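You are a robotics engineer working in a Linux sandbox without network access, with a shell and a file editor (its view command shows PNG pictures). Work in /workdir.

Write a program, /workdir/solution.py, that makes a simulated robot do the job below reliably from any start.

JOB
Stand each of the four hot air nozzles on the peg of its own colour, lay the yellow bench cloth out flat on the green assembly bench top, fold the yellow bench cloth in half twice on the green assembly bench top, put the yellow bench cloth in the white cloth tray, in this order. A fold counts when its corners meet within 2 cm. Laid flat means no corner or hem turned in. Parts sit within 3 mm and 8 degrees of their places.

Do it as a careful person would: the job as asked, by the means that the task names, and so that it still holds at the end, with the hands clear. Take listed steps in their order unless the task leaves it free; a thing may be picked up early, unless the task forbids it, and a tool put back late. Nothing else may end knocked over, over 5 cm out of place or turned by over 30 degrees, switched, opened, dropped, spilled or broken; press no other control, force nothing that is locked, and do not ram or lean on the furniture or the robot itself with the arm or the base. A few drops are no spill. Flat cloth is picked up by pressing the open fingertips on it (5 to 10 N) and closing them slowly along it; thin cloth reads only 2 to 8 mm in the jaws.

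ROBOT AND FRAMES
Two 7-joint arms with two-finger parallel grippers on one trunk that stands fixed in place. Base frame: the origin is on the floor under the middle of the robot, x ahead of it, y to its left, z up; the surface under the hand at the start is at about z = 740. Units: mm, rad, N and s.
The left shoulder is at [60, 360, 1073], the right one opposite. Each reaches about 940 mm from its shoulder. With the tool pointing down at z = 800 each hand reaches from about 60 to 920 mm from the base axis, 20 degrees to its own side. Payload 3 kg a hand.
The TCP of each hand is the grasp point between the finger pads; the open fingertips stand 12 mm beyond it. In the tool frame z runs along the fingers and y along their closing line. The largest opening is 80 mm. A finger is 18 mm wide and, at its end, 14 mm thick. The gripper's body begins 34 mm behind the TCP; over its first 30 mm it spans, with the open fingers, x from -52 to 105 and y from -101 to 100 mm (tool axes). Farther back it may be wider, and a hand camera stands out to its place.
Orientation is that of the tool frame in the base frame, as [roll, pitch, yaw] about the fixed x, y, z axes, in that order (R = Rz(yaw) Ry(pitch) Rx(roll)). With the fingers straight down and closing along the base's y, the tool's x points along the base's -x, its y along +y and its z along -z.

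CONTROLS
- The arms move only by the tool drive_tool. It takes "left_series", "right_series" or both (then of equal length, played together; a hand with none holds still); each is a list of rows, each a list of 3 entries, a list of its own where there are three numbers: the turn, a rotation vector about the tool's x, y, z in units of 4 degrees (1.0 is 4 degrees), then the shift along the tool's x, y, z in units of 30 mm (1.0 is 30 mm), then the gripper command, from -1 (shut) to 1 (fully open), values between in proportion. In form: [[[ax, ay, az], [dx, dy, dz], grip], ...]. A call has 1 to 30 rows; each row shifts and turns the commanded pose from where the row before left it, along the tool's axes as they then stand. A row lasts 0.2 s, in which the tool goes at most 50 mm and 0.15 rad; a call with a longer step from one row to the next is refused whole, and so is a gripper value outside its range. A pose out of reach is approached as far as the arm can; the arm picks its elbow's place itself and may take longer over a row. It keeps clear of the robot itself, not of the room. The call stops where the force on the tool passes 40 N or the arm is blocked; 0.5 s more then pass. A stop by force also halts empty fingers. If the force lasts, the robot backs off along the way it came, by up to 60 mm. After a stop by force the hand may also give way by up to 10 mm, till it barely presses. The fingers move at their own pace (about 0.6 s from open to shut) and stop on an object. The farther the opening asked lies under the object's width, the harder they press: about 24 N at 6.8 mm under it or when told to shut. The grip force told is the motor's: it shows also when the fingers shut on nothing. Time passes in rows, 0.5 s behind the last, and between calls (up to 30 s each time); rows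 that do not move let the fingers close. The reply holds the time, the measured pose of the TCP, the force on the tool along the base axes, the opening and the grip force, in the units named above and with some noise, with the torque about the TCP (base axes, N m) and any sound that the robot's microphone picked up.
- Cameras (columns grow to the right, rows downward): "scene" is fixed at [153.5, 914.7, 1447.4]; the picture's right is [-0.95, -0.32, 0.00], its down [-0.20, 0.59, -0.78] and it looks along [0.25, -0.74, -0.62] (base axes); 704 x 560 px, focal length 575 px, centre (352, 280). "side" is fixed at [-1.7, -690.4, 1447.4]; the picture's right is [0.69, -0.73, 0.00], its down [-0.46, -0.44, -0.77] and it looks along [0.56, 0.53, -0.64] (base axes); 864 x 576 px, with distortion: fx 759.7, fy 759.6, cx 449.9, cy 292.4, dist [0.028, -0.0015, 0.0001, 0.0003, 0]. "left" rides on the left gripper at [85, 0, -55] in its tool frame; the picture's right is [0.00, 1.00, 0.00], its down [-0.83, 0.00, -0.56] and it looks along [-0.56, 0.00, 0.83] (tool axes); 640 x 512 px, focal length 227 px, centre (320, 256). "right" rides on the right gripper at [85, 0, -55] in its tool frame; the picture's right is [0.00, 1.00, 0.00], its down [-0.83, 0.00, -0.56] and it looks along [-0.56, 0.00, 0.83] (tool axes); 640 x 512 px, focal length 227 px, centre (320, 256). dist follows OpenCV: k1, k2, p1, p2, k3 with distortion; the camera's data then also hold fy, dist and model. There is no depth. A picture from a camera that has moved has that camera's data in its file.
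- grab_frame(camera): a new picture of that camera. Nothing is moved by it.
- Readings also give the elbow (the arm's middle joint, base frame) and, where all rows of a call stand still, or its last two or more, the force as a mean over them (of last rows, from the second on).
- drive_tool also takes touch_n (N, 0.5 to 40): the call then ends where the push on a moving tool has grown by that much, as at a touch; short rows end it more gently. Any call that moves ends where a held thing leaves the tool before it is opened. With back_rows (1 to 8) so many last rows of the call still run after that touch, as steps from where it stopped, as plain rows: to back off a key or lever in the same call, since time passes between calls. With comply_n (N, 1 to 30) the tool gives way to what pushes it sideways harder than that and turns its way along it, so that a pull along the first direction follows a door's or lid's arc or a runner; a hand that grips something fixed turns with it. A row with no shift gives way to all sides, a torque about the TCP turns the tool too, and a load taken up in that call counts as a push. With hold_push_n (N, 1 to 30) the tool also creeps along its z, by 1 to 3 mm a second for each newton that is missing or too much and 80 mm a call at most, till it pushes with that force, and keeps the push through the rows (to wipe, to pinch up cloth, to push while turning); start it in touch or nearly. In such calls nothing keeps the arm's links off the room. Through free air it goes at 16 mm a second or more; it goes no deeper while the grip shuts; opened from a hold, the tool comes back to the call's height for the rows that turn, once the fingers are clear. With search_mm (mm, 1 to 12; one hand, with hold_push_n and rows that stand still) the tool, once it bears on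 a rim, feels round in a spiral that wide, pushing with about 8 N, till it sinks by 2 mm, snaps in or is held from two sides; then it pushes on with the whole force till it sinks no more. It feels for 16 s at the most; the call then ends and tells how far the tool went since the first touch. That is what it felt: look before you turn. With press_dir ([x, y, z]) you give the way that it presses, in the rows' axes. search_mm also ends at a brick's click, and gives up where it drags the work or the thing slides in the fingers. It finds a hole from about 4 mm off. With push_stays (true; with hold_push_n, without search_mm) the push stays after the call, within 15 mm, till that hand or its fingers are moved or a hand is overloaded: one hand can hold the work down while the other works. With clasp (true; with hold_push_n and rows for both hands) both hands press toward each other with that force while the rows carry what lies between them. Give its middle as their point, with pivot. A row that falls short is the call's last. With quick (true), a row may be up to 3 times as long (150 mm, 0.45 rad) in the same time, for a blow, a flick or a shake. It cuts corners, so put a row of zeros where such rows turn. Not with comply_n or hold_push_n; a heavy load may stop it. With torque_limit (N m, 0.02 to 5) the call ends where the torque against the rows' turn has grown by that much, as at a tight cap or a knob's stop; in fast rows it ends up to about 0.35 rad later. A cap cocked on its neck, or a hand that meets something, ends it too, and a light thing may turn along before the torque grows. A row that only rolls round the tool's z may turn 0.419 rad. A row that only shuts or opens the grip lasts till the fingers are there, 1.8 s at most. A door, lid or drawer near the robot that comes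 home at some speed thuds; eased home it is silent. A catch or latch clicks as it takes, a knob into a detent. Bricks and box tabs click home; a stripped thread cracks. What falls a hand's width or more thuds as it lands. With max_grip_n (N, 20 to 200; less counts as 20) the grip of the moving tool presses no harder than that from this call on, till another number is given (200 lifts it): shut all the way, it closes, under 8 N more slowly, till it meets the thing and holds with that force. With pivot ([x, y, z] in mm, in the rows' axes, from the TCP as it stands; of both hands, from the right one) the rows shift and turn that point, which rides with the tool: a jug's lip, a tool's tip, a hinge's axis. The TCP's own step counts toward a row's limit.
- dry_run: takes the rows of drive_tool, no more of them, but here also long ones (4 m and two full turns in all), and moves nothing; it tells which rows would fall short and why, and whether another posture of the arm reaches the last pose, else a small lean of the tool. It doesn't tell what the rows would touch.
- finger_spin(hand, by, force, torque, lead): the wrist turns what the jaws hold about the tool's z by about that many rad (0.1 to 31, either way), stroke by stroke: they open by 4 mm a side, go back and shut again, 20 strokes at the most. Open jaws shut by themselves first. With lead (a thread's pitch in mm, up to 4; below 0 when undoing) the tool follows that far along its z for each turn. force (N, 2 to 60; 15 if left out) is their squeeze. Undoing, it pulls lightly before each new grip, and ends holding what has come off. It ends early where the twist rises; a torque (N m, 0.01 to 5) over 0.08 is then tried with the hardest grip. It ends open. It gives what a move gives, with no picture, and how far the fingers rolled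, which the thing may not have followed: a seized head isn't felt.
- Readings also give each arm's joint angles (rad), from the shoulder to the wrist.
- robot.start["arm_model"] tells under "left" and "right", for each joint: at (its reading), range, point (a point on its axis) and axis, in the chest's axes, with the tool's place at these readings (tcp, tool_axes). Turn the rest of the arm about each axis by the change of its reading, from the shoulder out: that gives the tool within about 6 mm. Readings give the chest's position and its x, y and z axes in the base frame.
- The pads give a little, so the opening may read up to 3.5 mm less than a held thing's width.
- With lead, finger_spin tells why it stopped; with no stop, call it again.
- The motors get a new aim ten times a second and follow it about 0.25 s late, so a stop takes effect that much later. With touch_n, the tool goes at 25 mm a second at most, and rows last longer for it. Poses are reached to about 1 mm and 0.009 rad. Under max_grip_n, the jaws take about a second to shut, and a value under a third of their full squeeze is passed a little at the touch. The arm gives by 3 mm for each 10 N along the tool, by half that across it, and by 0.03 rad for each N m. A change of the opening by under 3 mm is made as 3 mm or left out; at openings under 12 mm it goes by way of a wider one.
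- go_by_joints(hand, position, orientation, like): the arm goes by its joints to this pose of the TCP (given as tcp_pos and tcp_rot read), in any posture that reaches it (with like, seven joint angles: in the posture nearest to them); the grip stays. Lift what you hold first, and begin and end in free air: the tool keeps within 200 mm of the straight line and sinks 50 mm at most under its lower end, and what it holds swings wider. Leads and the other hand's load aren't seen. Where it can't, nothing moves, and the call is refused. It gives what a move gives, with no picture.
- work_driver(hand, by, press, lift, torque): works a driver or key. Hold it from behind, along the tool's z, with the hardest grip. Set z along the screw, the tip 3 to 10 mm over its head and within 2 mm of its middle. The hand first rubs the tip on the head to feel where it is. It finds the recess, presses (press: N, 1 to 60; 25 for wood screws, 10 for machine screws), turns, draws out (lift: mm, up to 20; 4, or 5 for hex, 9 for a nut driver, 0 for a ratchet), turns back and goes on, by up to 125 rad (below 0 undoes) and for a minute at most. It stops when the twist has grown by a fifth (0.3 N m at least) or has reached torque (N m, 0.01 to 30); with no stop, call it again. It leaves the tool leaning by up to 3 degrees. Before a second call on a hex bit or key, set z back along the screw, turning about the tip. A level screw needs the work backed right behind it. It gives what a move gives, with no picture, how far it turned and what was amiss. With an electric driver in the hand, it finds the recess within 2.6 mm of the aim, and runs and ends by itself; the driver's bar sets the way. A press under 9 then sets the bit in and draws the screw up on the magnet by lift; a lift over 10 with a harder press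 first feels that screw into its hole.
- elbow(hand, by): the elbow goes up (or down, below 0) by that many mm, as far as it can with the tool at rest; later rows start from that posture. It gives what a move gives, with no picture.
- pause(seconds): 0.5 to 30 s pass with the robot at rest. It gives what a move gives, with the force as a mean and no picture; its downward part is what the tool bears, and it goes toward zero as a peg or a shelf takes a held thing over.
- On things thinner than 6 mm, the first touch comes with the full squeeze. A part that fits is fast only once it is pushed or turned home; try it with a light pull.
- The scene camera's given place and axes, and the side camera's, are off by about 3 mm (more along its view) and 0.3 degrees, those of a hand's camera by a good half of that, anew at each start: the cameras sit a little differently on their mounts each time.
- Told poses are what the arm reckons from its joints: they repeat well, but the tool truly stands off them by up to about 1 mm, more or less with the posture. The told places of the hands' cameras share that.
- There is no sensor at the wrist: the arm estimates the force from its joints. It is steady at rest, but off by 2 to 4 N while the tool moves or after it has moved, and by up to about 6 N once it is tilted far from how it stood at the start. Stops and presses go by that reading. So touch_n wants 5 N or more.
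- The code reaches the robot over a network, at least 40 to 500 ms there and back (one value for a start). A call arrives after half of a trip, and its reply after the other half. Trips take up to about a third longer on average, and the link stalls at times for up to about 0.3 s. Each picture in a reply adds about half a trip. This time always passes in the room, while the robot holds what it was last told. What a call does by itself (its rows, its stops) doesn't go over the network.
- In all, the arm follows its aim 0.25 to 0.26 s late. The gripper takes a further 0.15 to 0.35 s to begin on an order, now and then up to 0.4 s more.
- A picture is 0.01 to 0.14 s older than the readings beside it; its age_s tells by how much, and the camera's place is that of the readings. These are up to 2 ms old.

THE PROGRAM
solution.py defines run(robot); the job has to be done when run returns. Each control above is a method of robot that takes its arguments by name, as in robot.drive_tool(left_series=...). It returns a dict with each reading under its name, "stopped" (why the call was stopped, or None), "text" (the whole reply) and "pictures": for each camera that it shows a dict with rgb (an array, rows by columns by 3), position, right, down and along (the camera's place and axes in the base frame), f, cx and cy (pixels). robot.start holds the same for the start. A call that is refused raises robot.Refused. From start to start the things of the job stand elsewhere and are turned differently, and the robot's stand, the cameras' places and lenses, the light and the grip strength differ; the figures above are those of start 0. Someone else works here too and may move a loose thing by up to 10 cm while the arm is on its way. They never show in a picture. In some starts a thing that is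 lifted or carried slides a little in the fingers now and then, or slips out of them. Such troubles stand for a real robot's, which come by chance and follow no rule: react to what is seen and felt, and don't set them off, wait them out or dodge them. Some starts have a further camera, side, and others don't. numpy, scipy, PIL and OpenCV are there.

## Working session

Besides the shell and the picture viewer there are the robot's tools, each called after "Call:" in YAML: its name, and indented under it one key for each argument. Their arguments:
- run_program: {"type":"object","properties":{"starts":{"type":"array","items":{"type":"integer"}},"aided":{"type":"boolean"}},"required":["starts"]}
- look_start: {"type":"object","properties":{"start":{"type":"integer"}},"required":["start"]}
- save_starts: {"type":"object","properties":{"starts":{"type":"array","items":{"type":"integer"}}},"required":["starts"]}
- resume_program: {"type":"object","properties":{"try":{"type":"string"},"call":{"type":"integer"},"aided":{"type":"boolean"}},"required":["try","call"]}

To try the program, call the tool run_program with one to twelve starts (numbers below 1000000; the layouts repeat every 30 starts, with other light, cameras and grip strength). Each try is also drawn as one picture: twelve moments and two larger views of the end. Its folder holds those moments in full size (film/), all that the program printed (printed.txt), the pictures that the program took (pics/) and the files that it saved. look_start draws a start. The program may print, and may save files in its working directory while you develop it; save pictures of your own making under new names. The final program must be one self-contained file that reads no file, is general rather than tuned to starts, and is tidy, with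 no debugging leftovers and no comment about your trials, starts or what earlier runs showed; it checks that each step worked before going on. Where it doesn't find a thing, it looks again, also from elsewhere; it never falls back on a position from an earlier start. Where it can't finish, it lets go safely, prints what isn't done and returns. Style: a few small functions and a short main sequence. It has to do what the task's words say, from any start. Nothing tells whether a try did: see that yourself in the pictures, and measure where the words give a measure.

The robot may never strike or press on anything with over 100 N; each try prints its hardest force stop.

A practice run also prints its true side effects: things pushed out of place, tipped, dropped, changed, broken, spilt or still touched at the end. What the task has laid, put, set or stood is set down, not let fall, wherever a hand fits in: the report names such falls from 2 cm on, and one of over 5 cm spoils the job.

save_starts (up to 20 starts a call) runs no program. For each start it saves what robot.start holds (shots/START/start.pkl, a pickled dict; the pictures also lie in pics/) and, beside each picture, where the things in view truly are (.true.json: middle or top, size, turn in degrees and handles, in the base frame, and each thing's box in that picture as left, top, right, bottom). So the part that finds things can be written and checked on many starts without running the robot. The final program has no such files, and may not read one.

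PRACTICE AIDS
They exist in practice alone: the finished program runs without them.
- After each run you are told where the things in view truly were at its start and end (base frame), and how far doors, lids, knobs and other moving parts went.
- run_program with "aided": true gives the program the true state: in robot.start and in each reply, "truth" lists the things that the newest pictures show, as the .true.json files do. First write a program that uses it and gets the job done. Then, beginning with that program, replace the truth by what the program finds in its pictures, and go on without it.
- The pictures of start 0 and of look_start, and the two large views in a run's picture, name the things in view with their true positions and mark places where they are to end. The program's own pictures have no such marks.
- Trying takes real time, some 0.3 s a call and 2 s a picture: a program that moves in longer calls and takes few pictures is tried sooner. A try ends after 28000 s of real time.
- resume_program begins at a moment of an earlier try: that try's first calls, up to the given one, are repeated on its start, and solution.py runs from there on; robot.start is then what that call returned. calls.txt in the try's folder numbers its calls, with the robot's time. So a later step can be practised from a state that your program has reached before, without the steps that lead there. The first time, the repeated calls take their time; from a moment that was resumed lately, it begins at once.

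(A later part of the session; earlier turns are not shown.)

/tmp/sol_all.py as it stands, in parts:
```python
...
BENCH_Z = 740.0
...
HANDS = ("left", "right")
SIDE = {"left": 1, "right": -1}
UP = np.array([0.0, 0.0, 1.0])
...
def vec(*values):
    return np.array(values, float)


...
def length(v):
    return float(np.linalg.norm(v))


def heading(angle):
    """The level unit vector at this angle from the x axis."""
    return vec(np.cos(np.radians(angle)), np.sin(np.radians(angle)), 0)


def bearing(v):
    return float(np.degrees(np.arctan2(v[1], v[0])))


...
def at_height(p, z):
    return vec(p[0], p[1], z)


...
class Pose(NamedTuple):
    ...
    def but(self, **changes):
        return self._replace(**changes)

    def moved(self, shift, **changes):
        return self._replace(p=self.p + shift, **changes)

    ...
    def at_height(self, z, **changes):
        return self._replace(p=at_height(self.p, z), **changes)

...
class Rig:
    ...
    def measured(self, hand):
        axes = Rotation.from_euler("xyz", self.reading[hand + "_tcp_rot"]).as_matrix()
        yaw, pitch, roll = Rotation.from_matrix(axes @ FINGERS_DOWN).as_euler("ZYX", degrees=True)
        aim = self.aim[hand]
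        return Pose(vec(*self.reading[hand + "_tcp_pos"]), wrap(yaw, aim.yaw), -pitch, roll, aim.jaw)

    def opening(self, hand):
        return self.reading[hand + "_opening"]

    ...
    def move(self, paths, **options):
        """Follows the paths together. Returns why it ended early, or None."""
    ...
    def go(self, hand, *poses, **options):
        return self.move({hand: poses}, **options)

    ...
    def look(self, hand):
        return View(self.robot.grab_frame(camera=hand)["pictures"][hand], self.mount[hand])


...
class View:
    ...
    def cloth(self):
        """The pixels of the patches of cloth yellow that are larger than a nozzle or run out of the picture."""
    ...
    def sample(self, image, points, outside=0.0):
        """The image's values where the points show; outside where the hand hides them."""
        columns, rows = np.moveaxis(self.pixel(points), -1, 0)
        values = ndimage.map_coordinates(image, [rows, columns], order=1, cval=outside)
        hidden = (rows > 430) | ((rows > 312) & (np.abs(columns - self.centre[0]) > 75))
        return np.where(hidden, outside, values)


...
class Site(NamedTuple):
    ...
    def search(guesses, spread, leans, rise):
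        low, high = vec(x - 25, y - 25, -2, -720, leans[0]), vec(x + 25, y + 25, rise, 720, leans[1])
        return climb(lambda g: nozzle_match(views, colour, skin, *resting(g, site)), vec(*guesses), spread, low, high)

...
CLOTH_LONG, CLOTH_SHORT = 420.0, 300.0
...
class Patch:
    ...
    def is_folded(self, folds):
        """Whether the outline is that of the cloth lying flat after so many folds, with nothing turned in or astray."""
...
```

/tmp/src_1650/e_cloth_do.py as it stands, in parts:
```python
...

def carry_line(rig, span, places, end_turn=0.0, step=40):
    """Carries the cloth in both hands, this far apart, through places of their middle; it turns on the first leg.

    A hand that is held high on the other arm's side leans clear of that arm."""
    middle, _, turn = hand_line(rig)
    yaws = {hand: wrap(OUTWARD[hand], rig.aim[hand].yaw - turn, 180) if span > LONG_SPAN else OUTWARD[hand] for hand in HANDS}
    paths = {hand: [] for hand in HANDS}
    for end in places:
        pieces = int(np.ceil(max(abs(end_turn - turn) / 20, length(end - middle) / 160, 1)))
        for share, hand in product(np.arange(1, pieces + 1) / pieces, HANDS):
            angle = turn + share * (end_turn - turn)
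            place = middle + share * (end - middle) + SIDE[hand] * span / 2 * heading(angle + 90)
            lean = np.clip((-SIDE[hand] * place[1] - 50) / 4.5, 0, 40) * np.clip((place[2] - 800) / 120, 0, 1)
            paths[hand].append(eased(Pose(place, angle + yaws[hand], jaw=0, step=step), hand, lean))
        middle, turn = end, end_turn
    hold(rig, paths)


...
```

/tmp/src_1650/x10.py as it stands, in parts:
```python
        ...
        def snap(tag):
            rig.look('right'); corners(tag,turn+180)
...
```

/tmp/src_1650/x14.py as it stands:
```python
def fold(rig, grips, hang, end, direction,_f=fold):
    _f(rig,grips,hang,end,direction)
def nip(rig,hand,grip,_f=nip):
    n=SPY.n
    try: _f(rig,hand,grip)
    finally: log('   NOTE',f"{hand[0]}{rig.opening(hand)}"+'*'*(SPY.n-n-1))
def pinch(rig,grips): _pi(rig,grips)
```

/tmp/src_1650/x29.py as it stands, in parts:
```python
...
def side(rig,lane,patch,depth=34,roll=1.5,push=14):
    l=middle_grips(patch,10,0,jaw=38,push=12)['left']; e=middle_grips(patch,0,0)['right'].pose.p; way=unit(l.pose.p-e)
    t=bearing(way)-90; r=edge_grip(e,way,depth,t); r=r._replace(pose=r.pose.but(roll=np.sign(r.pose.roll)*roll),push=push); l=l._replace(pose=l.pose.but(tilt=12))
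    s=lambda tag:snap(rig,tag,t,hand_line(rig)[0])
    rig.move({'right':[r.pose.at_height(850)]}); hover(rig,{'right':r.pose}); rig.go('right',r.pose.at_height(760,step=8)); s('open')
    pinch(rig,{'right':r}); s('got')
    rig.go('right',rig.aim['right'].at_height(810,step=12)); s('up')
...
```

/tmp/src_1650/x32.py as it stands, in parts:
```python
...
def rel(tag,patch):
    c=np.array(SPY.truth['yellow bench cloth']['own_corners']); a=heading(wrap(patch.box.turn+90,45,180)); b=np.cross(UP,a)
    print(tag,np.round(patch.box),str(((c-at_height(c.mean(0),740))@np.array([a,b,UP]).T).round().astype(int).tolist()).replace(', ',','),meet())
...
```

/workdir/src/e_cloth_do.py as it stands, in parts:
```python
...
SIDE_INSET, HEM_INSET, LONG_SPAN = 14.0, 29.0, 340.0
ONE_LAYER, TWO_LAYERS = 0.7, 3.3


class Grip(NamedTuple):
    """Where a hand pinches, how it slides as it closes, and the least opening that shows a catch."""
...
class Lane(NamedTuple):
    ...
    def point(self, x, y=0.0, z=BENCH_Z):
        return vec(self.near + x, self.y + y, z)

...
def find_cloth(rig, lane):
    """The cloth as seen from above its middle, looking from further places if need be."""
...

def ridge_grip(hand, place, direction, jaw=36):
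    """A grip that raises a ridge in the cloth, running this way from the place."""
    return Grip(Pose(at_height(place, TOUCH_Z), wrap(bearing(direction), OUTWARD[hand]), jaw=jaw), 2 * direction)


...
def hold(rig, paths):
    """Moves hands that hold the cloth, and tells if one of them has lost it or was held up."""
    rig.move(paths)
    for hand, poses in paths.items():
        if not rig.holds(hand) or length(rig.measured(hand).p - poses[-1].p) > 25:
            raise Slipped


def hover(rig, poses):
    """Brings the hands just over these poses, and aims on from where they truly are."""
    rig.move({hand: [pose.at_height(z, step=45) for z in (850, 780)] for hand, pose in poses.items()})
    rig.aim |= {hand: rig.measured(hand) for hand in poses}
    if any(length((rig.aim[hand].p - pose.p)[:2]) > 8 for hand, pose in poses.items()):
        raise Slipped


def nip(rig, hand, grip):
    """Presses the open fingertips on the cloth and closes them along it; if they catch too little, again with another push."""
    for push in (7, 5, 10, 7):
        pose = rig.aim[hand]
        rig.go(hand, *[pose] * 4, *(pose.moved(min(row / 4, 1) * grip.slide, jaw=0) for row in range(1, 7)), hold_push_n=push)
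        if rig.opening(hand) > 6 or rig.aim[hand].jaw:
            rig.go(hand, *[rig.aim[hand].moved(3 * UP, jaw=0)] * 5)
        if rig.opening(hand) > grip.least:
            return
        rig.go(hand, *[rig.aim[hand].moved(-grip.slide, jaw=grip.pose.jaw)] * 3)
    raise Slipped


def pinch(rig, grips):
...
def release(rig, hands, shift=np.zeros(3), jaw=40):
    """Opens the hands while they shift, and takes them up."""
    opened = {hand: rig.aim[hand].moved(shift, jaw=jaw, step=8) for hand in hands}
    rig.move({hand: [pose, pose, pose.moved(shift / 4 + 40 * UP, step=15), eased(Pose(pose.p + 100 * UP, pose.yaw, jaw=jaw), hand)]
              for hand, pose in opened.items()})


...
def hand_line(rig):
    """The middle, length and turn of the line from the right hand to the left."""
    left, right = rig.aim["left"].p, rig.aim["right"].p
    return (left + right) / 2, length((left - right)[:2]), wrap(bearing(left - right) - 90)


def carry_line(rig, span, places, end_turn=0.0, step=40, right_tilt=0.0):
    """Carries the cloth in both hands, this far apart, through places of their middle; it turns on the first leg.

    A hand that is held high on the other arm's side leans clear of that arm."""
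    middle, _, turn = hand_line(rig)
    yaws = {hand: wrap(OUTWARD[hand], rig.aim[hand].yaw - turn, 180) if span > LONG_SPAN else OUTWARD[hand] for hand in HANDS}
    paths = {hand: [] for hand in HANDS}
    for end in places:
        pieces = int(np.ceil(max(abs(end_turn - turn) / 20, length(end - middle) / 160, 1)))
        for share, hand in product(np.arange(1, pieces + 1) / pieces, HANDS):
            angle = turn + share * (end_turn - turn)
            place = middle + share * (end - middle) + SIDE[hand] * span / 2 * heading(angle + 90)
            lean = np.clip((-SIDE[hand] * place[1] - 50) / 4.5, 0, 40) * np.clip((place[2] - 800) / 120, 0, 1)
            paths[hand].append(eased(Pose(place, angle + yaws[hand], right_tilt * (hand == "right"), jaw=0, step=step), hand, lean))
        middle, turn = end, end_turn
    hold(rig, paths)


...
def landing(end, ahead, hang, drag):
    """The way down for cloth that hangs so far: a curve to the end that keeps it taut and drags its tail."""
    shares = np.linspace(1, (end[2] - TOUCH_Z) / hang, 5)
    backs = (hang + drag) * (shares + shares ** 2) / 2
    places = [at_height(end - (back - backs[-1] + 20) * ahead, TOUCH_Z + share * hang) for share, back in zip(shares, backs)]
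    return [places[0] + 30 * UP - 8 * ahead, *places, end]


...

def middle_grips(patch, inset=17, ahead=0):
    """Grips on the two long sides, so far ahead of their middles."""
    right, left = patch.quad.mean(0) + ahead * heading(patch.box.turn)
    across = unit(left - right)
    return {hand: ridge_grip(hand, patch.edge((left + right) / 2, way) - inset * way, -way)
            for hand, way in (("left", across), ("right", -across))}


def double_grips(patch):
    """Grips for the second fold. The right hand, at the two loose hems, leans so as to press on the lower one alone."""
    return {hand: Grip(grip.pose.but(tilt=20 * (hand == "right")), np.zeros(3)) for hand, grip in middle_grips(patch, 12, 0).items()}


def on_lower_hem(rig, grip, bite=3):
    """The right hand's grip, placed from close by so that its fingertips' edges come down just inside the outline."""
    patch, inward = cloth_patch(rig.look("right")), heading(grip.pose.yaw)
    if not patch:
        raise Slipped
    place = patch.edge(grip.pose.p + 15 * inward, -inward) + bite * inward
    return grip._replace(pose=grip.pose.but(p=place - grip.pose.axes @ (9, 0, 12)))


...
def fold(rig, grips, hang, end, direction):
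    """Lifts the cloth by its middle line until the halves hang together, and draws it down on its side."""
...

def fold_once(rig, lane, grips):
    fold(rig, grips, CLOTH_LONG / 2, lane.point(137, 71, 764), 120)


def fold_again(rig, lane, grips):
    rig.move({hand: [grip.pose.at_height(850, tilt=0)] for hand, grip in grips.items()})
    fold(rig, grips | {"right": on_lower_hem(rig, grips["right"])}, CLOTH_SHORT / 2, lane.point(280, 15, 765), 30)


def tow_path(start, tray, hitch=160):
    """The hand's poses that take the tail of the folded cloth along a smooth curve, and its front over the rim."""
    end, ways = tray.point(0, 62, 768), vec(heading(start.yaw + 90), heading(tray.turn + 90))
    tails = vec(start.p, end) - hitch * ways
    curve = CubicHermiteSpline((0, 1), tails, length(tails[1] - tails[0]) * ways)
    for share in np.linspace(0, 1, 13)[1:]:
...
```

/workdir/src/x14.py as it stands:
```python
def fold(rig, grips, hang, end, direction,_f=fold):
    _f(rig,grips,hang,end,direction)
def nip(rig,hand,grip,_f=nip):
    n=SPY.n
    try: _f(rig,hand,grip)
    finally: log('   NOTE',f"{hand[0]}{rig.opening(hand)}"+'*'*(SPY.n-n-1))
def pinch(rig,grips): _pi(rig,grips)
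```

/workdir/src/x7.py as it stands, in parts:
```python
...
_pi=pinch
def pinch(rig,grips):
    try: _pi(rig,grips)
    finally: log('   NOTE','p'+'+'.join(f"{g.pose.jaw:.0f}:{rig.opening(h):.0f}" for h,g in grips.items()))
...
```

```bash
cd /workdir; ls runs | tail -32 | tr '\n' ' '; ls runs/120_start7; python3 cs.py '120*' | cut -c1-1200; python3 cs.py '111*' | cut -c1-1500
```

```text
108_start16 109_start16 110_start16 111_start36 111_start40 111_start42 111_start54 112_start3 113_start3 114_start3 115_start3 116_start3 117_start3 118_start3 119_start3 120_start20 120_start22 120_start3 120_start7 121_start3 122_start3 123_start3 124_start3 125_start3 126_start3 127_start3 128_start3 129_start3 130_start3 131_start3 132_start3 133_start3 calls.txt
film
film.png
log.txt
pics
printed.txt
solution.py
truth_003.json
truth_005.json
truth_007.json
truth_009.json
truth_011.json
truth_014.json
truth_023.json
truth_034.json
truth_046.json
truth_055.json
truth_070.json
truth_085.json
truth_095.json
truth_108.json
truth_117.json
truth_129.json
truth_141.json
truth_157.json
== 120_start20
 put_cloth_away lane (371.0,20.0,Tray(555.2,372.1,16.4))
#14 [173,160,-76] mid [526,97] A21276 0.17 diagonal r3.8 r l35.4******* SLIP#33[nip<nip<nip<pinch<pinch<take_tip<take_tip<take_diagonal<lay_flat]
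#41 [171,134,-53] mid [548,38] A16017 0.12 diagonal l3.8 l r3.5* r205 larm l4.1 l317 r5.9 r295 l2.4 l299 short_hem l35.4******* SLIP#107[nip<nip<nip<pinch<pinch<take_short_hem<lay_flat]
#113 [411,283,71] mid [502,26] A77126 0.61 diagonal r1.9 r l2.7 l378 short_hem l2.4 spread:180
#145 [420,297,-0.6] mid [587,14] A121298 blunt 10/5/4/16 flaw 24/23/24/21 L [398,398] W [280,289] []  meet [274,279,396,397,468,499] 0.96 s:26 s:18 s:26 s:18
#158 [423,302,0.5] mid [591,18] A123870 blunt 3/5/4/14 flaw 20/6/22/15 L [404,398] W [295,293] []  meet [279,292,399,404,486,499] 0.98 r2.7 l2.7 spread:90
#171 [423,272,0.8] mid [598,9] A111600 blunt 5/0/13/4 flaw 51/35/2/20 0.89 withdraw
   [1238] #173 t=453.7 driv
== 120_start22
 put_cloth_away lane (350,-62.9,Tray(525.1,291.2,-7.6))
#14 [173,157,-66] mid [523,-14] A20533 0.16 diagonal l2.6 l r2.6 r363 short_hem r2.1 spread:180
#45 [348,302,14] mid [533,-36] A88553 0.71 s:26
#53 [377,300,13] mid [522,-43] A92898 0.75 r1.8 l6.6* spread:-180
#66 [376,298,0.9] mid [572,-65] A109519 blunt -2/3/2/5 flaw 10/8/57/48 0.9 s:26 s:26
#76 [420,296,0.8] mid [549,-65] A122476 blunt 12/2/1/5 flaw 10/19/10/17 L [408,408] W [280,290] []  meet [280,294,412,413,499,507] 0.99 s:18
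#84 [421,298,0.9] mid [549,-65] A122909 blunt 8/0/2/5 flaw 9/12/9/12 L [412,408] W [286,291] [0]  meet [287,294,413,415,505,507] 0.99 r2.2 l2.6 spread:-90
#96 [425,267,-3] mid [576,-65] A108847 blunt 0/7/2/1 flaw 55/41/12/15 0.87 s:26 s:26 s:26
#107 [418,300,-7] mid [578,-90] A122331 blunt 4/8/3/1 flaw 6/12/11/18 L [401,412] W [288,292] []  meet [289,297,402,414,501,503] 0.99 s:18
#111 [419,299,-7] mid [578,-90] A122492 blunt 5/5/3/1 flaw 6/11/8/19 L [401,414] W [289,292] []  meet [293,297,402,414,501,505] 0.99 smooth
#116 [421,299,-10] mid [609,-104] A122107 blunt 3/5/1/4 flaw 8/14/11/10 L [408,411] W [285,290] [0]  meet [289,294,410,412,500,508] 0.99 r2.2** l2.2 spread:0
#130 [391,298,-0.5] mid [555,-62] A113968 blunt 3/5/-1/0 flaw 8/10/37/36 0.94 s:26 s:26
#138 [420,299,-0.3] mid [570,-61] A122818 blunt 3/5/1/5 flaw 14/8/12/4 L [412,410] W [291,284] []  meet [287,292,414,417,505,507] 1.0 smooth
#143 [420,298,0.2] mid [600,-62] A122794 blunt 2/5/-1/5 flaw 7/12/12/5 L [413,410] W [287,290] [0] FLAT meet [291,293,415,415,507,508] 1.0 fold_once r3.8 l1.4
#154 [313,212,29] mid [527,-67] A63318 L [307,295] W [193,190] []  meet [22,22,274,291,294,311] 0.52 withdraw
   [ 861] #156 t=431.5 driv
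== 120_start3
 put_cloth_away lane (371.0,48.0,Tray(594.7,396.1,-1.8))
#14 [211,151,81] mid [513,77] A20062 0.16 diagonal l3.2 l r2.7 r283 l3.5 l325 r2.7 r314 short_hem l1.9 spread:180
#69 [410,297,0.5] mid [588,54] A109599 blunt -23/6/1/2 flaw 8/54/28/52 0.88 s:26 s:26
#78 [423,295,-2] mid [585,54] A110890 blunt -28/6/1/2 flaw 7/98/25/7 0.89 r2.4 l1.6 spread:90 F#86
#90 [421,270,-0.1] mid [602,40] A106728 blunt 17/8/5/3 flaw 39/78/18/31 0.86 s:26 s:26 s:26
#99 [417,301,0.2] mid [598,58] A121204 blunt 16/-1/5/5 flaw 9/26/17/30 L [394,400] W [287,291] []  meet [273,297,399,402,478,504] 0.97 s:18
#106 [418,300,0.0] mid [598,58] A121665 blunt 14/-1/5/5 flaw 8/22/16/26 L [397,401] W [287,292] []  meet [276,297,402,402,482,504] 0.98 r2.4 l2.2 spread:-180
#119 [390,299,1] mid [592,53] A113282 blunt 2/9/12/1 flaw 19/11/50/46 0.91 s:26 s:26
#128 [420,298,1] mid [576,53] A122629 blunt 1/4/12/1 flaw 18/14/7/17 L [407,414] W [284,285] []  meet [278,285,402,413,481,509] 0.99 s:18
#134 [421,297,1] mid [577,52] A122756 blunt 2/3/6/1 flaw 11/14/8/10 L [411,414] W [283,288] []  meet [284,285,409,413,490,509] 0.99 smooth
#139 [419,301,3] mid [608,58] A122118 blunt 1/4/6/-2 flaw 8/11/7/11 L [412,413] W [286,289] [0] FLAT meet [286,287,409,414,491,511] 0.99 fold_once r2.4 l2.2
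#151 [312,212,30] mid [552,42] A63609 L [307,294] W [203,188] []  meet [20,29,273,287,296,310] 0.52 diagonal l2.4 l r1.9 r248 l3.0 l410 short_hem l1.9** spread:180
#197 [416,243,-1] mid [584,64] A86987 0.68 withdraw
   [1221] #199 t=513.7 driv
== 120_start7
 put_cloth_away lane (372.0,32.8,Tray(598.6,388.1,-11.5))
#14 [217,182,-83] mid [554,76] A26293 0.21 diagonal l1.7 l r2.3 r360 short_hem l2.6 spread:180
#46 [392,303,-10] mid [573,7] A111018 blunt 1/1/4/6 flaw 8/13/36/75 0.87 s:26 s:26
#55 [420,301,-11] mid [554,10] A120408 blunt 10/3/4/6 flaw 6/31/9/41 0.96 s:26 s:26 s:26 s:18 s:26
#70 [421,301,-10] mid [552,10] A122241 blunt 12/3/3/6 flaw 7/21/10/38 L [379,409] W [295,292] []  meet [290,292,404,409,498,501] 0.98 r7.0*** l2.6 spread:-90
#85 [425,274,-3] mid [599,51] A112312 blunt -5/1/-1/2 flaw 28/30/7/13 0.89 s:26 s:26 s:26
#95 [425,302,-4] mid [598,37] A124800 blunt 3/1/1/2 flaw 6/4/7/6 L [413,419] W [292,297] [0] FLAT meet [283,296,408,417,497,510] 0.99 fold_once r2.6** l1.7
#108 [304,228,29] mid [556,24] A67348 L [297,296] W [221,213] []  meet [29,30,294,296,296,300] 0.54 diagonal l2.6 l r2.6 r270 l2.6 l387 short_hem l35.7******* SLIP#151[nip<nip<nip<pinch<pinch<take_short_hem<lay_flat]
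#157 [482,261,-86] mid [492,35] A71911 0.55 withdraw
   [ 988] #159 t=442.5 driv
== 111_start36
 rack_nozzles put_cloth_away lane (372.0,53.2,Tray(679.7,414.6,-5.2))
#165 [190,161,-48] mid [566,108] A22929 0.18 diagonal l2.5 l r1.5 r366 short_hem l2.2 spread:180
#196 [389,301,-4] mid [593,47] A110115 blunt 1/2/3/7 flaw 7/28/40/53 0.88 s:26 s:26
#204 [415,301,-6] mid [583,45] A112950 blunt -5/2/3/7 flaw 9/63/42/25 0.91 s:26 s:26 s:18 s:26 s:26
#219 [425,301,-0.5] mid [549,48] A122547 blunt 1/-1/3/7 flaw 10/31/10/15 L [418,418] W [268,290] []  meet [264,294,408,410,489,500] 0.97 smooth
#224 [426,301,-0.9] mid [576,47] A124270 blunt 6/1/3/3 flaw 4/18/2/7 L [413,414] W [284,296] []  meet [284,298,408,415,503,505] 1.0 r2.2 l2.2 spread:-90
#236 [427,273,-0.4] mid [592,60] A112367 blunt 1/4/-3/1 flaw 31/40/14/8 0.9 s:26 s:26 s:26
#247 [424,303,0.6] mid [592,42] A125208 blunt 3/4/1/0 flaw 3/8/13/8 L [409,419] W [291,294] [0]  meet [292,296,410,417,505,510] 1.0 smooth
#252 [424,302,0.6] mid [622,46] A125365 blunt 2/4/1/1 flaw 2/10/11/4 L [414,418] W [288,295] [0] FLAT meet [290,294,415,415,505,510] 1.0 fold_once r2.5 l2.8
#264 [303,212,30] mid [553,47] A63732 L [295,300] W [206,209] [1]  meet [7,7,291,294,295,297] 0.51 fold_again r36.0******* SLIP#274[nip<nip<pinch<pinch<fold<fold<fold_again]
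#281 [307,218,30] mid [554,45] A62716 L [278,303] W [193,208] []  meet [14,20,260,269,277,285] 0.5 diagonal r2.2** r l35.5******* SLIP#302[nip<nip<pinch<pinch<take_tip<take_tip<take_diagonal<lay_flat]
#309 [187,163,-21] mid [567,82] A22632 0.18 diagonal l2.0 l r2.0 r359 short_hem l2.5 spread:180
#342 [392,294,-5] mid [603,43] A101534 blunt -27/3/1/11 flaw 18/83/48/59 0.81 withdraw
   [1669] #344 t=816.1 driv
== 111_start40
 rack_nozzles lost#134 put_cloth_away lane (350,-75.1,Tray(471.1,277.5,-14.0))
#170 [213,175,-54] mid [446,-2] A23612 0.18 diagonal l2.7 l r2.4 r341 l2.4 l379 short_hem r1.9* spread:180
#214 [392,297,-81] mid [532,-101] A95845 0.74 s:26
#220 [398,299,-83] mid [528,-100] A94656 0.74 diagonal l2.4 l r3.2 r356 short_hem r2.4 spread:180
#252 [394,301,0.2] mid [579,-78] A115310 blunt 0/1/1/4 flaw 5/7/32/35 0.92 s:26 s:26
#262 [422,299,-0.1] mid [564,-77] A123696 blunt 2/5/2/4 flaw 4/13/7/3 L [415,414] W [285,294] [0] FLAT meet [286,293,411,416,504,506] 0.99 fold_once r2.7 l2.4
#273 [304,216,30] mid [533,-80] A63915 L [298,297] W [206,207] [1]  meet [2,12,292,293,296,297] 0.51 fold_again r36.4******* SLIP#283[nip<nip<pinch<pinch<fold<fold<fold_again]
#290 [306,216,30] mid [535,-81] A62743 L [276,302] W [203,203] []  meet [11,17,270,278,282,290] 0.5 diagonal l2.6 l r1.9 r262 l2.4 l403 short_hem r2.6 spread:180
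#333 [394,301,-0.9] mid [579,-77] A115699 blunt 0/1/6/9 flaw 18/3/42/35 0.92 withdraw
   [1795] #335 t=824.6 driv
== 111_start42
 rack_nozzles put_cloth_away lane (375.0,29.4,Tray(657.7,395.1,17.4))
#124 [232,166,80] mid [597,84] A26311 0.21 diagonal l4.5 l r3.8 r390 short_hem l2.4 spread:180
#155 [386,272,-1] mid [594,33] A86638 0.69 s:26
#159 [388,272,-1] mid [590,33] A88429 0.7 r2.8 l2.4****** spread:-90
#177 [387,271,-2] mid [596,34] A95825 0.79 s:26
#183 [385,299,-1] mid [594,18] A107628 blunt -11/4/2/2 flaw 11/18/43/65 0.87 r2.4 l2.8 spread:-180
#195 [388,299,-0.3] mid [603,29] A113700 blunt 1/0/3/2 flaw 6/8/37/37 0.92 s:26 s:26
#203 [420,299,-0.1] mid [587,29] A122403 blunt 5/4/2/2 flaw 5/16/10/8 L [411,409] W [283,293] []  meet [286,292,411,416,502,507] 1.0 smooth
#208 [419,299,0.4] mid [614,27] A123060 blunt 4/3/4/1 flaw 6/10/4/9 L [410,414] W [288,292] [0] FLAT meet [293,294,414,415,507,509] 1.0 fold_once r2.4 l2.4
#220 [302,212,29] mid [554,26] A63003 L [296,296] W [208,203] [1]  meet [3,8,293,295,297,298] 0.51 fold_again r35.0******* SLIP#230[nip<nip<pinch<pinch<fold<fold<fold_again]
#236 [303,214,31] mid [557,25] A62086 L [287,300] W [196,203] [1]  meet [8,16,271,275,284,289] 0.5 fold_again r35.3******* SLIP#246[nip<nip<pinch<pinch<fold<fold<fold_again]
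#252 [303,215,32] mid [557,25] A61883 L [282,300] W [197,204] []  meet [8,19,269,272,284,287] 0.5 diagonal l5.9 l r4.9 r211 larm l2.4**** l352 short_hem l2.4 spread:180
#301 [391,266,1] mid [606,19] A97143 0.79 s:26
#305 [417,267,1] mid [591,20] A104083 blunt 0/6/4/4 flaw 40/72/12/19 0.84 r2.1** l2.8 spread:-90
#319 [419,271,-1] mid [593,35] A110175 blunt 0/2/1/4 flaw 36/36/8/11 0.9 s:26 s:26 s:26
#329 [418,302,-1] mid [594,21] A121768 blunt 0/1/4/4 flaw 11/3/8/18 L [402,412] W [295,289] []  meet [294,294,404,415,502,506] 0.99 smooth
#334 [419,300,-1] mid [623,23] A123163 blunt 0/1/3/4 flaw 6/5/7/8 L [409,412] W [291,293] [0] FLAT meet [290,294,412,416,506,507] 1.0 withdraw
   [1782] #336 t=803.5 driv
== 111_start54
 rack_nozzles lost#68 put_cloth_away lane (373.0,-23.8,Tray(554.5,330.7,-13.6))
#168 [203,152,-82] mid [516,5] A22343 0.18 diagonal l2.0 l r2.2 r363 short_hem SLIP#187[take_short_hem<lay_flat]
#193 [442,207,87] mid [471,-36] A49533 0.39 diagonal l3.4 l r2.4 r321 l1.5 l366 short_hem r2.7 spread:180
#238 [392,299,3] mid [602,-22] A109481 blunt 1/-2/5/3 flaw 8/65/47/41 0.9 s:26 s:26
#246 [419,299,5] mid [573,-19] A120288 blunt 1/3/5/3 flaw 8/25/25/10 0.98 s:26 s:26
#254 [424,300,1] mid [569,-12] A120727 blunt 1/-3/7/3 flaw 10/9/33/7 0.98 smooth
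#259 [418,301,3] mid [594,-10] A122413 blunt -1/0/6/0 flaw 6/6/13/9 L [413,407] W [293,291] [0] FLAT meet [292,295,409,415,503,508] 0.99 fold_once r2.4 l2.2**
#272 [303,210,29] mid [553,-29] A62072 L [294,299] W [201,203] [1]  meet [6,9,291,292,298,300] 0.51 fold_again r36.3******* SLIP#282[nip<nip<pinch<pinch<fold<fold<fold_again]
#288 [303,213,28] mid [554,-29] A61397 L [282,300] W [194,205] []  meet [13,18,267,274,285,292] 0.5 diagonal l2.4 l r2.9 r258 F#311 l2.5 l418 short_hem r2.5 spread:180
#331 [388,285,1] mid [569,-46] A87759 0.71 s:26
#338 [410,289,2] mid [557,-50] A94786 0.76 r2.4 l2.2****** spread:90
#356 [422,271,1] mid [587,-38] A108818 blunt 1/0/6/-1 flaw 40/33/11/11 0.88 withdraw
   [1877] #358 t=818.4 driv
```

```bash
cd /workdir; grep -n "mount" src/[a-f]_*.py; cat src/c_noz_do.py; sed -n 1,110p src/b_noz_see.py
```

```text
src/a_rig.py:129:        self.mount = {hand: np.zeros(6) for hand in HANDS}
src/a_rig.py:188:        return View(self.robot.grab_frame(camera=hand)["pictures"][hand], self.mount[hand])
src/a_rig.py:198:    """A picture with its camera; mount corrects the camera's place and turn in its own axes."""
src/a_rig.py:200:    def __init__(self, picture, mount=np.zeros(6)):
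src/a_rig.py:204:        self.place = vec(*picture["position"]) + axes @ mount[:3]
src/a_rig.py:205:        self.axes = axes @ Rotation.from_rotvec(mount[3:], degrees=True).as_matrix()
src/b_noz_see.py:200:        rig.mount["right"] = fit.x[:6]


# ---------------------------------------------------------------- putting the nozzles on their pegs

CARRY_Z = 845.0
GRIP_HEIGHT = 15.0


def obstacles(site, nozzles):
    """Balls (x, y, z, radius) that stand for the rack, the panel's edge and the nozzles."""
    balls = [(*site.rack.point(x, y, RACK_Z - 7), 7) for x in (-23, 15) for y in range(-81, 82, 9)]
    balls += [(*site.panel.point(x, y, PANEL_Z - 4), 4) for x in (-145, 37) for y in range(-96, 97, 8)]
    balls += [(*site.panel.point(x, y, PANEL_Z - 4), 4) for x in range(-145, 38, 8) for y in (-96, 96)]
    balls += [(*nozzle.point(height), radius) for nozzle in nozzles for height, radius in ((8, 15), (24, 9), (37, 7))]
    return vec(*balls)


def clearance(pose, balls):
    """The least gap between the hand (fingertips, fingers, body, block, camera) and the balls."""
    half = pose.jaw / 2
    low = vec([-10, half, -10], [-12, half, -36], [-22, 0, -130], [-53, 0, -90], [70, 0, -90])
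    high = vec([10, half + 15, 12], [12, half + 27, -10], [22, 101, -34], [-22, 20, -45], [115, 18, -46])
    local = (balls[:, :3] - pose.p) @ pose.axes
    local[:, 1] = abs(local[:, 1])
    outside = np.maximum(np.maximum(low[:, None] - local, local - high[:, None]), 0)
    return float((np.linalg.norm(outside, axis=-1) - balls[:, 3]).min())


def best_grasp(nozzle, site, balls):
    """The grasp with the most room, on the collar unless a lying nozzle is too crowded there."""
    floor = float(site.floor(nozzle.point(8)))
    if nozzle.standing:
        place = at_height(nozzle.base, max(nozzle.base[2] - 2, floor) + GRIP_HEIGHT)
        choices = [Pose(place, yaw, jaw=40) for yaw in range(0, 180, 10)]
        return max(choices, key=lambda pose: min(clearance(pose, balls), 12) - abs(pose.yaw - 90) / 100)
    yaws = [yaw for yaw in bearing(nozzle.axis) + vec(-180, 0, 180, 360) if -80 < yaw < 180]
    tube_jaw = max(2 * TUBE_RADIUS[nozzle.colour] + 10, 16)
    by_collar = [Pose(at_height(nozzle.point(GRIP_HEIGHT), floor + 18), yaw, jaw=jaw) for yaw in yaws for jaw in (40, 34)]
    by_tube = [Pose(at_height(nozzle.point(39), floor + 14.5), yaw, jaw=tube_jaw) for yaw in yaws]
    grasp = max(by_collar, key=lambda pose: min(clearance(pose, balls), 2))
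    fallback = max(by_tube, key=lambda pose: clearance(pose, balls))
    return fallback if clearance(grasp, balls) < min(-3, clearance(fallback, balls)) else grasp


def look_closely(rig, nozzle, yaw, site):
    """The nozzle as seen from nearby, from two sides; None if it is no longer there."""
    views = []
    for turn in (yaw + 80 if yaw < 110 else yaw - 80, yaw):
        rig.go("right", eased(Pose(at_height(nozzle.point(15), CARRY_Z), turn)))
        views.append(rig.look("right"))
    seen, _ = fit_nozzle(views, nozzle.colour, nozzle.point(8), site)
    skin, frame = nozzle_skin(seen.colour), Rotation.align_vectors(seen.axis, UP)[0].as_matrix()
    there = nozzle_match(views[-1:], seen.colour, skin, seen.base[None], frame[None])[0] > 40
    peg_only = length(seen.point(8) - site.rack.peg(seen.colour)) < 24 and is_bare(views, site.rack, seen.colour)
    return seen if there and not peg_only else None


def shut(rig, hand):
    """Shuts the fingers where they are and returns the width that they hold."""
    closed = rig.aim[hand].but(jaw=0)
    rig.go(hand, closed, closed)
    return rig.opening(hand)


def carry(rig, *poses, **options):
    """Moves the right hand with what it holds, and tells if that has shifted in the fingers or left them."""
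    width = rig.opening("right")
    rig.go("right", *(pose.but(jaw=0) for pose in poses), **options)
    if abs(rig.opening("right") - width) > 2:
        raise Slipped


def pick(rig, grasp):
    """Takes a nozzle and lifts it."""
    above = eased(grasp.at_height(CARRY_Z))
    rig.go("right", above, above.towards(grasp, 0.5).but(step=25))
    rig.go("right", grasp.but(step=5), touch_n=8)
    least = 22 if grasp.jaw > 30 else 2
    if rig.measured("right").p[2] > grasp.p[2] + 3 or not least < shut(rig, "right") < 29:
        let_go(rig, grasp.jaw)
        raise Slipped
    carry(rig, above.towards(grasp, 0.7).but(step=10), above.but(step=25))


def let_go(rig, jaw=40):
    """Opens the right hand and takes it up out of the way."""
    pose = rig.aim["right"].but(jaw=jaw)
    rig.go("right", pose, pose, pose.backed(25, step=12), eased(Pose(at_height(pose.p, CARRY_Z + 20), pose.yaw, jaw=jaw)))


def free_place(site, balls):
    """A place on the bench beyond the panel with room to lean the hand both ways."""
    places = [Pose(site.panel.point(150, y, BENCH_Z + 18), 90, jaw=0) for y in (10, -30, 60, 110)]
    return max(places, key=lambda pose: min(20, *(clearance(pose.but(tilt=tilt), balls) for tilt in (-50, 0, 35))))


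def lower_until_touch(rig, pose, start=20):
    """Comes down on to the pose from above; returns how far above it the held thing touched."""
    carry(rig, pose.moved(start * UP, step=25))
    carry(rig, pose.but(step=4), touch_n=7)
    return rig.measured("right").p[2] - pose.p[2]


def put_aside(rig, place):
    """Sets whatever the right hand still holds down at the free place."""
    if 2 < rig.opening("right") < 30 and rig.aim["right"].jaw == 0:
        rig.go("right", eased(rig.aim["right"].at_height(CARRY_Z + 25, step=20)), place.at_height(CARRY_Z + 25))
        rig.go("right", place.at_height(BENCH_Z + 60))
        rig.go("right", place.at_height(BENCH_Z + 14, step=5), touch_n=7)
    let_go(rig)


def stand_up(rig, nozzle, grasp, site, place):
    """Lays the held nozzle down, takes it again leaning over its tip, and turns it on to its collar."""
    tip_ahead = nozzle.axis @ heading(grasp.yaw) > 0
    over_tip, over_collar = (-50, 35) if tip_ahead else (33, -52)
    shift = (nozzle.point(GRIP_HEIGHT) - grasp.p) @ heading(grasp.yaw) * heading(place.yaw)
    carry(rig, place.at_height(CARRY_Z))
    lower_until_touch(rig, place.at_height(BENCH_Z + grasp.p[2] - site.floor(nozzle.point(8))))
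    loose = place.moved(shift, jaw=38)
    rig.go("right", rig.aim["right"].but(jaw=38), loose.but(step=8), loose.but(tilt=over_tip))
    if shut(rig, "right") > 22:
        turned = place.but(tilt=over_collar)
        carry(rig, rig.aim["right"].moved(25 * UP, step=15), turned.moved(25 * UP))
        lower_until_touch(rig, turned.at_height(BENCH_Z + 16), 14)
    let_go(rig, 46)


def put_on_peg(rig, colour, rack):
    """Slides the held nozzle on to its peg, feeling for the peg if the rim lands on it."""
    over = Pose(at_height(rack.peg(colour), CARRY_Z), rack.turn + 90)
    carry(rig, over)
    view = rig.look("right")
    pegs = view.on_level(blobs(view, colour, PEG_Z - 6, 200, 520), PEG_Z - 6)
    pegs = [peg for peg in pegs if length((peg - over.p)[:2]) < 12]
    if not pegs:
        raise Slipped
    seat = over.but(p=at_height(pegs[0], RACK_Z + GRIP_HEIGHT))
    if 6 < lower_until_touch(rig, seat.moved(-2 * UP), 26) < 22:
        carry(rig, rig.aim["right"], rig.aim["right"], hold_push_n=10, search_mm=5)
    if rig.measured("right").p[2] > seat.p[2] + 6:
        raise Slipped
    let_go(rig, 38)


def rack_nozzles(rig, site):
    """Puts nozzles on their pegs, the standing ones first, until all four are seen seated."""
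    for _ in range(20):
        site, nozzles = survey(rig, site)
        loose = [nozzle for nozzle in nozzles if not site.rack.carries(nozzle)]
        if not loose and len(nozzles) < len(TUBE_RADIUS):
            raise Trouble("a nozzle was not found")
        if not loose:
            return site
        nozzle = max(loose, key=lambda nozzle: (nozzle.standing, nozzle.base[0]))
        balls = obstacles(site, [other for other in nozzles if other is not nozzle])
        nozzle = look_closely(rig, nozzle, best_grasp(nozzle, site, balls).yaw, site)
        if nozzle is None or site.rack.carries(nozzle):
            continue
        grasp, place = best_grasp(nozzle, site, balls), free_place(site, balls)
        try:
            pick(rig, grasp)
            if nozzle.standing:
                put_on_peg(rig, nozzle.colour, site.rack)
            else:
                stand_up(rig, nozzle, grasp, site, place)
        except Slipped:
            put_aside(rig, place)
    raise Trouble("not all nozzles could be put on their pegs")


# ---------------------------------------------------------------- finding pegs and nozzles

TUBE_RADIUS = {"blue": 7.0, "green": 4.6, "yellow": 3.3, "red": 2.2}
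COLLAR_RADIUS = 13.0
PANEL_Z, RACK_Z, PEG_Z = 748.0, 760.0, 772.0
PEG_PITCH, DOT_TO_PEG = 44.0, 22.0


class Nozzle(NamedTuple):
    colour: str
    base: np.ndarray
    axis: np.ndarray

    @property
    def standing(self):
        return self.axis[2] > 0.8

    def point(self, height):
        return self.base + height * self.axis


class Rack(NamedTuple):
    """The middle of the row of pegs, and the bearing of the side that faces away from their colour dots."""
    x: float
    y: float
    turn: float

    def point(self, x, y, z=RACK_Z):
        return vec(self.x, self.y, z) + x * heading(self.turn) + y * heading(self.turn + 90)

    def peg(self, colour):
        return self.point(0, (list(TUBE_RADIUS).index(colour) - 1.5) * PEG_PITCH)

    def dot(self, colour):
        return self.peg(colour) - DOT_TO_PEG * heading(self.turn)

    def covers(self, points, margin=0.0):
        offsets = points - self.point(-4, 0)
        return (abs(offsets @ heading(self.turn)) < 26 + margin) & (abs(offsets @ heading(self.turn + 90)) < 88 + margin)

    def carries(self, nozzle):
        offset = nozzle.base - self.peg(nozzle.colour)
        return nozzle.standing and length(offset[:2]) < 6 and offset[2] < 6


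class Site(NamedTuple):
    """The rack as last seen, and as first seen across the far end of its panel."""
    rack: Rack
    panel: Rack

    def floor(self, points):
        """The height of what carries a thing at these places."""
        offsets = points - self.panel.point(-54, 0)
        on_panel = (abs(offsets @ heading(self.panel.turn)) < 98) & (abs(offsets @ heading(self.panel.turn + 90)) < 103)
        return np.select([self.rack.covers(points), on_panel], [RACK_Z, PANEL_Z], BENCH_Z)


def nozzle_skin(colour):
    """Patches of a nozzle's surface: place and area vector about its own axis, and whether they are collar."""
    tube = TUBE_RADIUS[colour]
    outline = vec([0, 0], [COLLAR_RADIUS, 0], [COLLAR_RADIUS, 16], [12.5, 19], [tube, 31], [tube, 43], [0, 43])
    angles = np.radians(np.arange(0, 360, 15))
    out = np.stack([np.cos(angles), np.sin(angles), 0 * angles], -1)
    places, areas, collar = [], [], []
    for index, (start, end) in enumerate(zip(outline, outline[1:])):
        count = int(np.ceil(length(end - start) / 1.6))
        dr, dh = (end - start) / count
        for share in (np.arange(count) + 0.5) / count:
            radius, height = start + share * (end - start)
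            places.append(radius * out + height * UP)
            areas.append((dh * out - dr * UP) * radius * np.radians(15))
            collar += [index < 2] * len(out)
    return np.concatenate(places), np.concatenate(areas), np.array(collar)


def resting(guesses, site):
    """Bases and axes for guesses of the collar's middle (x, y, height over its rest), bearing and lean."""
    frames = Rotation.from_euler("ZY", guesses[:, 3:], degrees=True).as_matrix()
    axes = frames[:, :, 2]
    middles = guesses[:, :3].copy()
    middles[:, 2] += site.floor(middles) + 8 * abs(axes[:, 2]) + COLLAR_RADIUS * np.hypot(axes[:, 0], axes[:, 1])
    return middles - 8 * axes, frames


def nozzle_match(views, colour, skin, bases, frames):
    """The area, summed over the views, in which each placed nozzle agrees with the pictures."""
    places, areas, collar = skin
    points = bases[:, None] + places @ frames.transpose(0, 2, 1)
    facing = areas @ frames.transpose(0, 2, 1)
    total = 0
    for view in views:
        sight = view.place - points
        seen = np.maximum((facing * sight).sum(-1) / np.linalg.norm(sight, axis=-1), 0)
        total += (seen[:, collar] * view.sample(view.cues[colour], points[:, collar])).sum(1)
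        total += (seen[:, ~collar] * view.sample(view.cues["metal"], points[:, ~collar])).sum(1) * 0.4
    return total


def climb(score, guesses, spread, low, high, rounds=8):
    """Random search that narrows round the best guesses. Returns the best one and its score."""
    dice = np.random.default_rng(0)
    for narrowing in 0.65 ** np.arange(rounds):
        guesses = np.clip(guesses, low, high)
        scores = score(guesses)
        best = guesses[np.argsort(-scores)[:5]]
        guesses = np.r_[best, np.repeat(best, 8, 0) + dice.normal(size=(8 * len(best), len(spread))) * spread * narrowing]
    return best[0], scores.max()
```

```bash
cd /workdir; cp -r src /tmp/src_1815; python3 - <<'EOF'
import re
p='src/e_cloth_do.py'; s=open(p).read()
def sub(a,b):
    global s
    assert s.count(a)==1,a
    s=s.replace(a,b)
def swap(name,new):
    global s
    m=re.search(r'^def '+name+r'\(.*?(?=^\n\n|\Z)',s,re.S|re.M); assert m,name
    s=s[:m.start()]+new.lstrip('\n')+s[m.end():] if new else s[:m.start()]+s[m.end()+2:]
sub("def ridge_grip(hand, place, direction, jaw=36):","def ridge_grip(hand, place, direction, jaw=40):")
swap('hover','''
def hover(rig, poses):
    """Brings the hands just over these poses, and aims on from where they truly are."""
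    far = any(length((rig.aim[hand].p - pose.p)[:2]) > 60 for hand, pose in poses.items())
    rig.move({hand: [pose.at_height(z, step=45) for z in ((850, 780) if far else (780,))] for hand, pose in poses.items()})
    rig.aim |= {hand: rig.measured(hand) for hand in poses}
    if any(length((rig.aim[hand].p - pose.p)[:2]) > 8 for hand, pose in poses.items()):
        raise Slipped
''')
swap('nip','''
def nip(rig, hand, grip):
    """Presses the open fingertips on the cloth and closes them along it; if they catch too little, again from wider apart."""
    for push, next_wider in ((7, 10), (7, 20), (10, 5), (5, 0)):
        pose = rig.aim[hand]
        rig.go(hand, *[pose] * 4, *(pose.moved(min(row / 4, 1) * grip.slide, jaw=0) for row in range(1, 6)), hold_push_n=push)
        if rig.opening(hand) > 6 or rig.aim[hand].jaw:
            rig.go(hand, *[rig.aim[hand].moved(3 * UP, jaw=0)] * 5)
        if rig.opening(hand) > grip.least:
            return
        rig.go(hand, *[rig.aim[hand].moved(-grip.slide, jaw=grip.pose.jaw + next_wider)] * 3)
    raise Slipped
''')
swap('pinch','''
def pinch(rig, grips, lift=25):
    """Takes these grips, the right hand's first, and lifts what the hands have."""
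    hover(rig, {hand: grip.pose for hand, grip in grips.items()})
    rig.move({hand: [grip.pose.at_height(760, step=8)] for hand, grip in grips.items()}, touch_n=12)
    for hand in sorted(grips, key=SIDE.get):
        nip(rig, hand, grips[hand])
    hold(rig, {hand: [rig.aim[hand].moved(lift * UP, step=13)] for hand in grips})
    rig.aim |= {hand: rig.measured(hand) for hand in grips}
''')
sub("end_turn=0.0, step=40, right_tilt=0.0):","end_turn=0.0, step=40):")
sub('right_tilt * (hand == "right"), ','')
sub("def middle_grips(patch, inset=17, ahead=0):","def middle_grips(patch, inset=17, ahead=HEM_SHOWN / 2):")
sub("ONE_LAYER, TWO_LAYERS = 0.7, 3.3\n","ONE_LAYER, TWO_LAYERS = 0.7, 3.3\nHEM_SHOWN, HEM_BITE = 8.0, 5.0\n")
swap('double_grips','''
def double_grips(patch):
    """Grips for the second fold. The half that ends on top creeps out as it is laid down, so it starts a little shorter."""
    return middle_grips(patch, 12, -4)
''')
swap('on_lower_hem','''
def seen_edge(rig, place, inward):
    """Where the right hand's camera sees the cloth begin, on the line through this place."""
    view, depths = rig.look("right"), np.arange(-35, 40, 0.5)
    lines = at_height(place, BENCH_Z + 1.5) + depths[:, None, None] * inward + vec([-27], [27]) * np.cross(UP, inward)
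    covered = (view.sample(view.cloth.astype(np.float32), lines) > 0.5).all(1)
    if covered[0] or not covered.any():
        raise Slipped
    return place + depths[covered.argmax()] * inward


def take_lower_hem(rig, grips):
    """Takes the grips. Of the two loose hems a pinch mostly gets just the upper; that is drawn back to bare the lower."""
    pose, inward = grips["right"].pose, heading(grips["right"].pose.yaw)
    hover(rig, {hand: grip.pose for hand, grip in grips.items()})
    hem = seen_edge(rig, pose.p, inward)
    pinch(rig, {"right": Grip(pose.but(p=hem + 4 * inward), np.zeros(3))}, 15)
    raised = rig.aim["right"]
    hold(rig, {"right": [raised.moved(36 * inward, step=14)]})
    bared = seen_edge(rig, pose.p, inward)
    if length(bared - hem) > 16:
        hold(rig, {"right": [raised.moved(10 * UP, step=14)]})
        return pinch(rig, {"left": grips["left"]})
    lowered = rig.aim["right"].at_height(760, step=14)
    rig.go("right", lowered, *[lowered.but(jaw=26)] * 2, lowered.at_height(782, jaw=26))
    pinch(rig, grips | {"right": Grip(pose.but(p=bared + (HEM_BITE - 9) * inward), np.zeros(3))})


def slope_once(rig, slope=35):
    """Tips the hanging cloth towards the right hand and back, so that its loose outer layer slides into place."""
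    across = rig.aim["left"].p - rig.aim["right"].p
    run, rise, _ = heading(slope)
    shifts = {"left": (run - 1) / 2 * across + rise * length(across) * UP, "right": (1 - run) / 2 * across}
    hold(rig, {hand: [rig.aim[hand].moved(share * shift, step=25) for share in (1, 1, 1, 0)] for hand, shift in shifts.items()})
''')
swap('fold','')
swap('fold_once','''
def fold_once(rig, lane, grips):
    """Lifts the cloth by its middle line until the halves hang together, and draws it down on its side."""
    pinch(rig, grips)
    middle, span, turn = hand_line(rig)
    places = landing(lane.point(137, 71, 764), heading(120), CLOTH_LONG / 2, 50)
    carry_line(rig, span + 3, [at_height(middle, places[0][2])], turn, 30)
    carry_line(rig, span + 3, places, -60, 30)
    release(rig, HANDS, 8 * heading(120))
''')
swap('fold_again','''
def fold_again(rig, lane, grips):
    """Folds the doubled cloth in the same way, across its first fold."""
    take_lower_hem(rig, grips)
    middle, span, turn = hand_line(rig)
    carry_line(rig, span, [at_height(middle, 930)], turn, 30)
    slope_once(rig)
    carry_line(rig, span, landing(lane.point(280, 15, 765), heading(30), CLOTH_SHORT / 2, 50), 30, 30)
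    release(rig, HANDS, 8 * heading(30))
''')
open(p,'w').write(s)
EOF
cat > src/x45.py <<'EOF'
def real(rig,lane,patch,**k):
    globals().update(k); G=double_grips(patch); l,r=G['left'].pose.p,G['right'].pose.p; t=bearing(l-r)-90; m=(l+r)/2
    def wrapf(n):
        f=globals()[n]
        def g(*a,**k):
            r=f(*a,**k)
            if n=='seen_edge': print('edge',((r-a[1])@a[2]).round(1),end=' ')
            else: snap(rig,n[:5],t,m)
            return r
        globals()[n]=g
    for n in ('seen_edge','take_lower_hem','slope_once'): wrapf(n)
    fold_again(rig,lane,G); patch=find_cloth(rig,lane); rel('fold2',patch); print(patch.is_folded(2))
EOF
sed -i '1,2d' src/x14.py; sed -i 's/^def pinch(rig,grips): _pi(rig,grips)/def pinch(rig,*a): _pi(rig,*a)/' src/x14.py; sed -i 's/^def pinch(rig,grips):$/def pinch(rig,grips,*a):/; s/try: _pi(rig,grips)/try: _pi(rig,grips,*a)/' src/x7.py; cat src/x14.py
sed -n '/^def middle_grips/,/^def tow_path/p' src/e_cloth_do.py | head -30; rm -rf lock/*; ./mk6.sh "x7 x21 x32 x45" "V=[(real,{})]"
```

```text
def nip(rig,hand,grip,_f=nip):
    n=SPY.n
    try: _f(rig,hand,grip)
    finally: log('   NOTE',f"{hand[0]}{rig.opening(hand)}"+'*'*(SPY.n-n-1))
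def pinch(rig,*a): _pi(rig,*a)
def middle_grips(patch, inset=17, ahead=HEM_SHOWN / 2):
    """Grips on the two long sides, so far ahead of their middles."""
    right, left = patch.quad.mean(0) + ahead * heading(patch.box.turn)
    across = unit(left - right)
    return {hand: ridge_grip(hand, patch.edge((left + right) / 2, way) - inset * way, -way)
            for hand, way in (("left", across), ("right", -across))}


def double_grips(patch):
    """Grips for the second fold. The half that ends on top creeps out as it is laid down, so it starts a little shorter."""
    return middle_grips(patch, 12, -4)


def seen_edge(rig, place, inward):
    """Where the right hand's camera sees the cloth begin, on the line through this place."""
    view, depths = rig.look("right"), np.arange(-35, 40, 0.5)
    lines = at_height(place, BENCH_Z + 1.5) + depths[:, None, None] * inward + vec([-27], [27]) * np.cross(UP, inward)
    covered = (view.sample(view.cloth.astype(np.float32), lines) > 0.5).all(1)
    if covered[0] or not covered.any():
        raise Slipped
    return place + depths[covered.argmax()] * inward


def take_lower_hem(rig, grips):
    """Takes the grips. Of the two loose hems a pinch mostly gets just the upper; that is drawn back to bare the lower."""
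    pose, inward = grips["right"].pose, heading(grips["right"].pose.yaw)
    hover(rig, {hand: grip.pose for hand, grip in grips.items()})
    hem = seen_edge(rig, pose.p, inward)
    pinch(rig, {"right": Grip(pose.but(p=hem + 4 * inward), np.zeros(3))}, 15)
    raised = rig.aim["right"]
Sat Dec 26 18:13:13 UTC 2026
```

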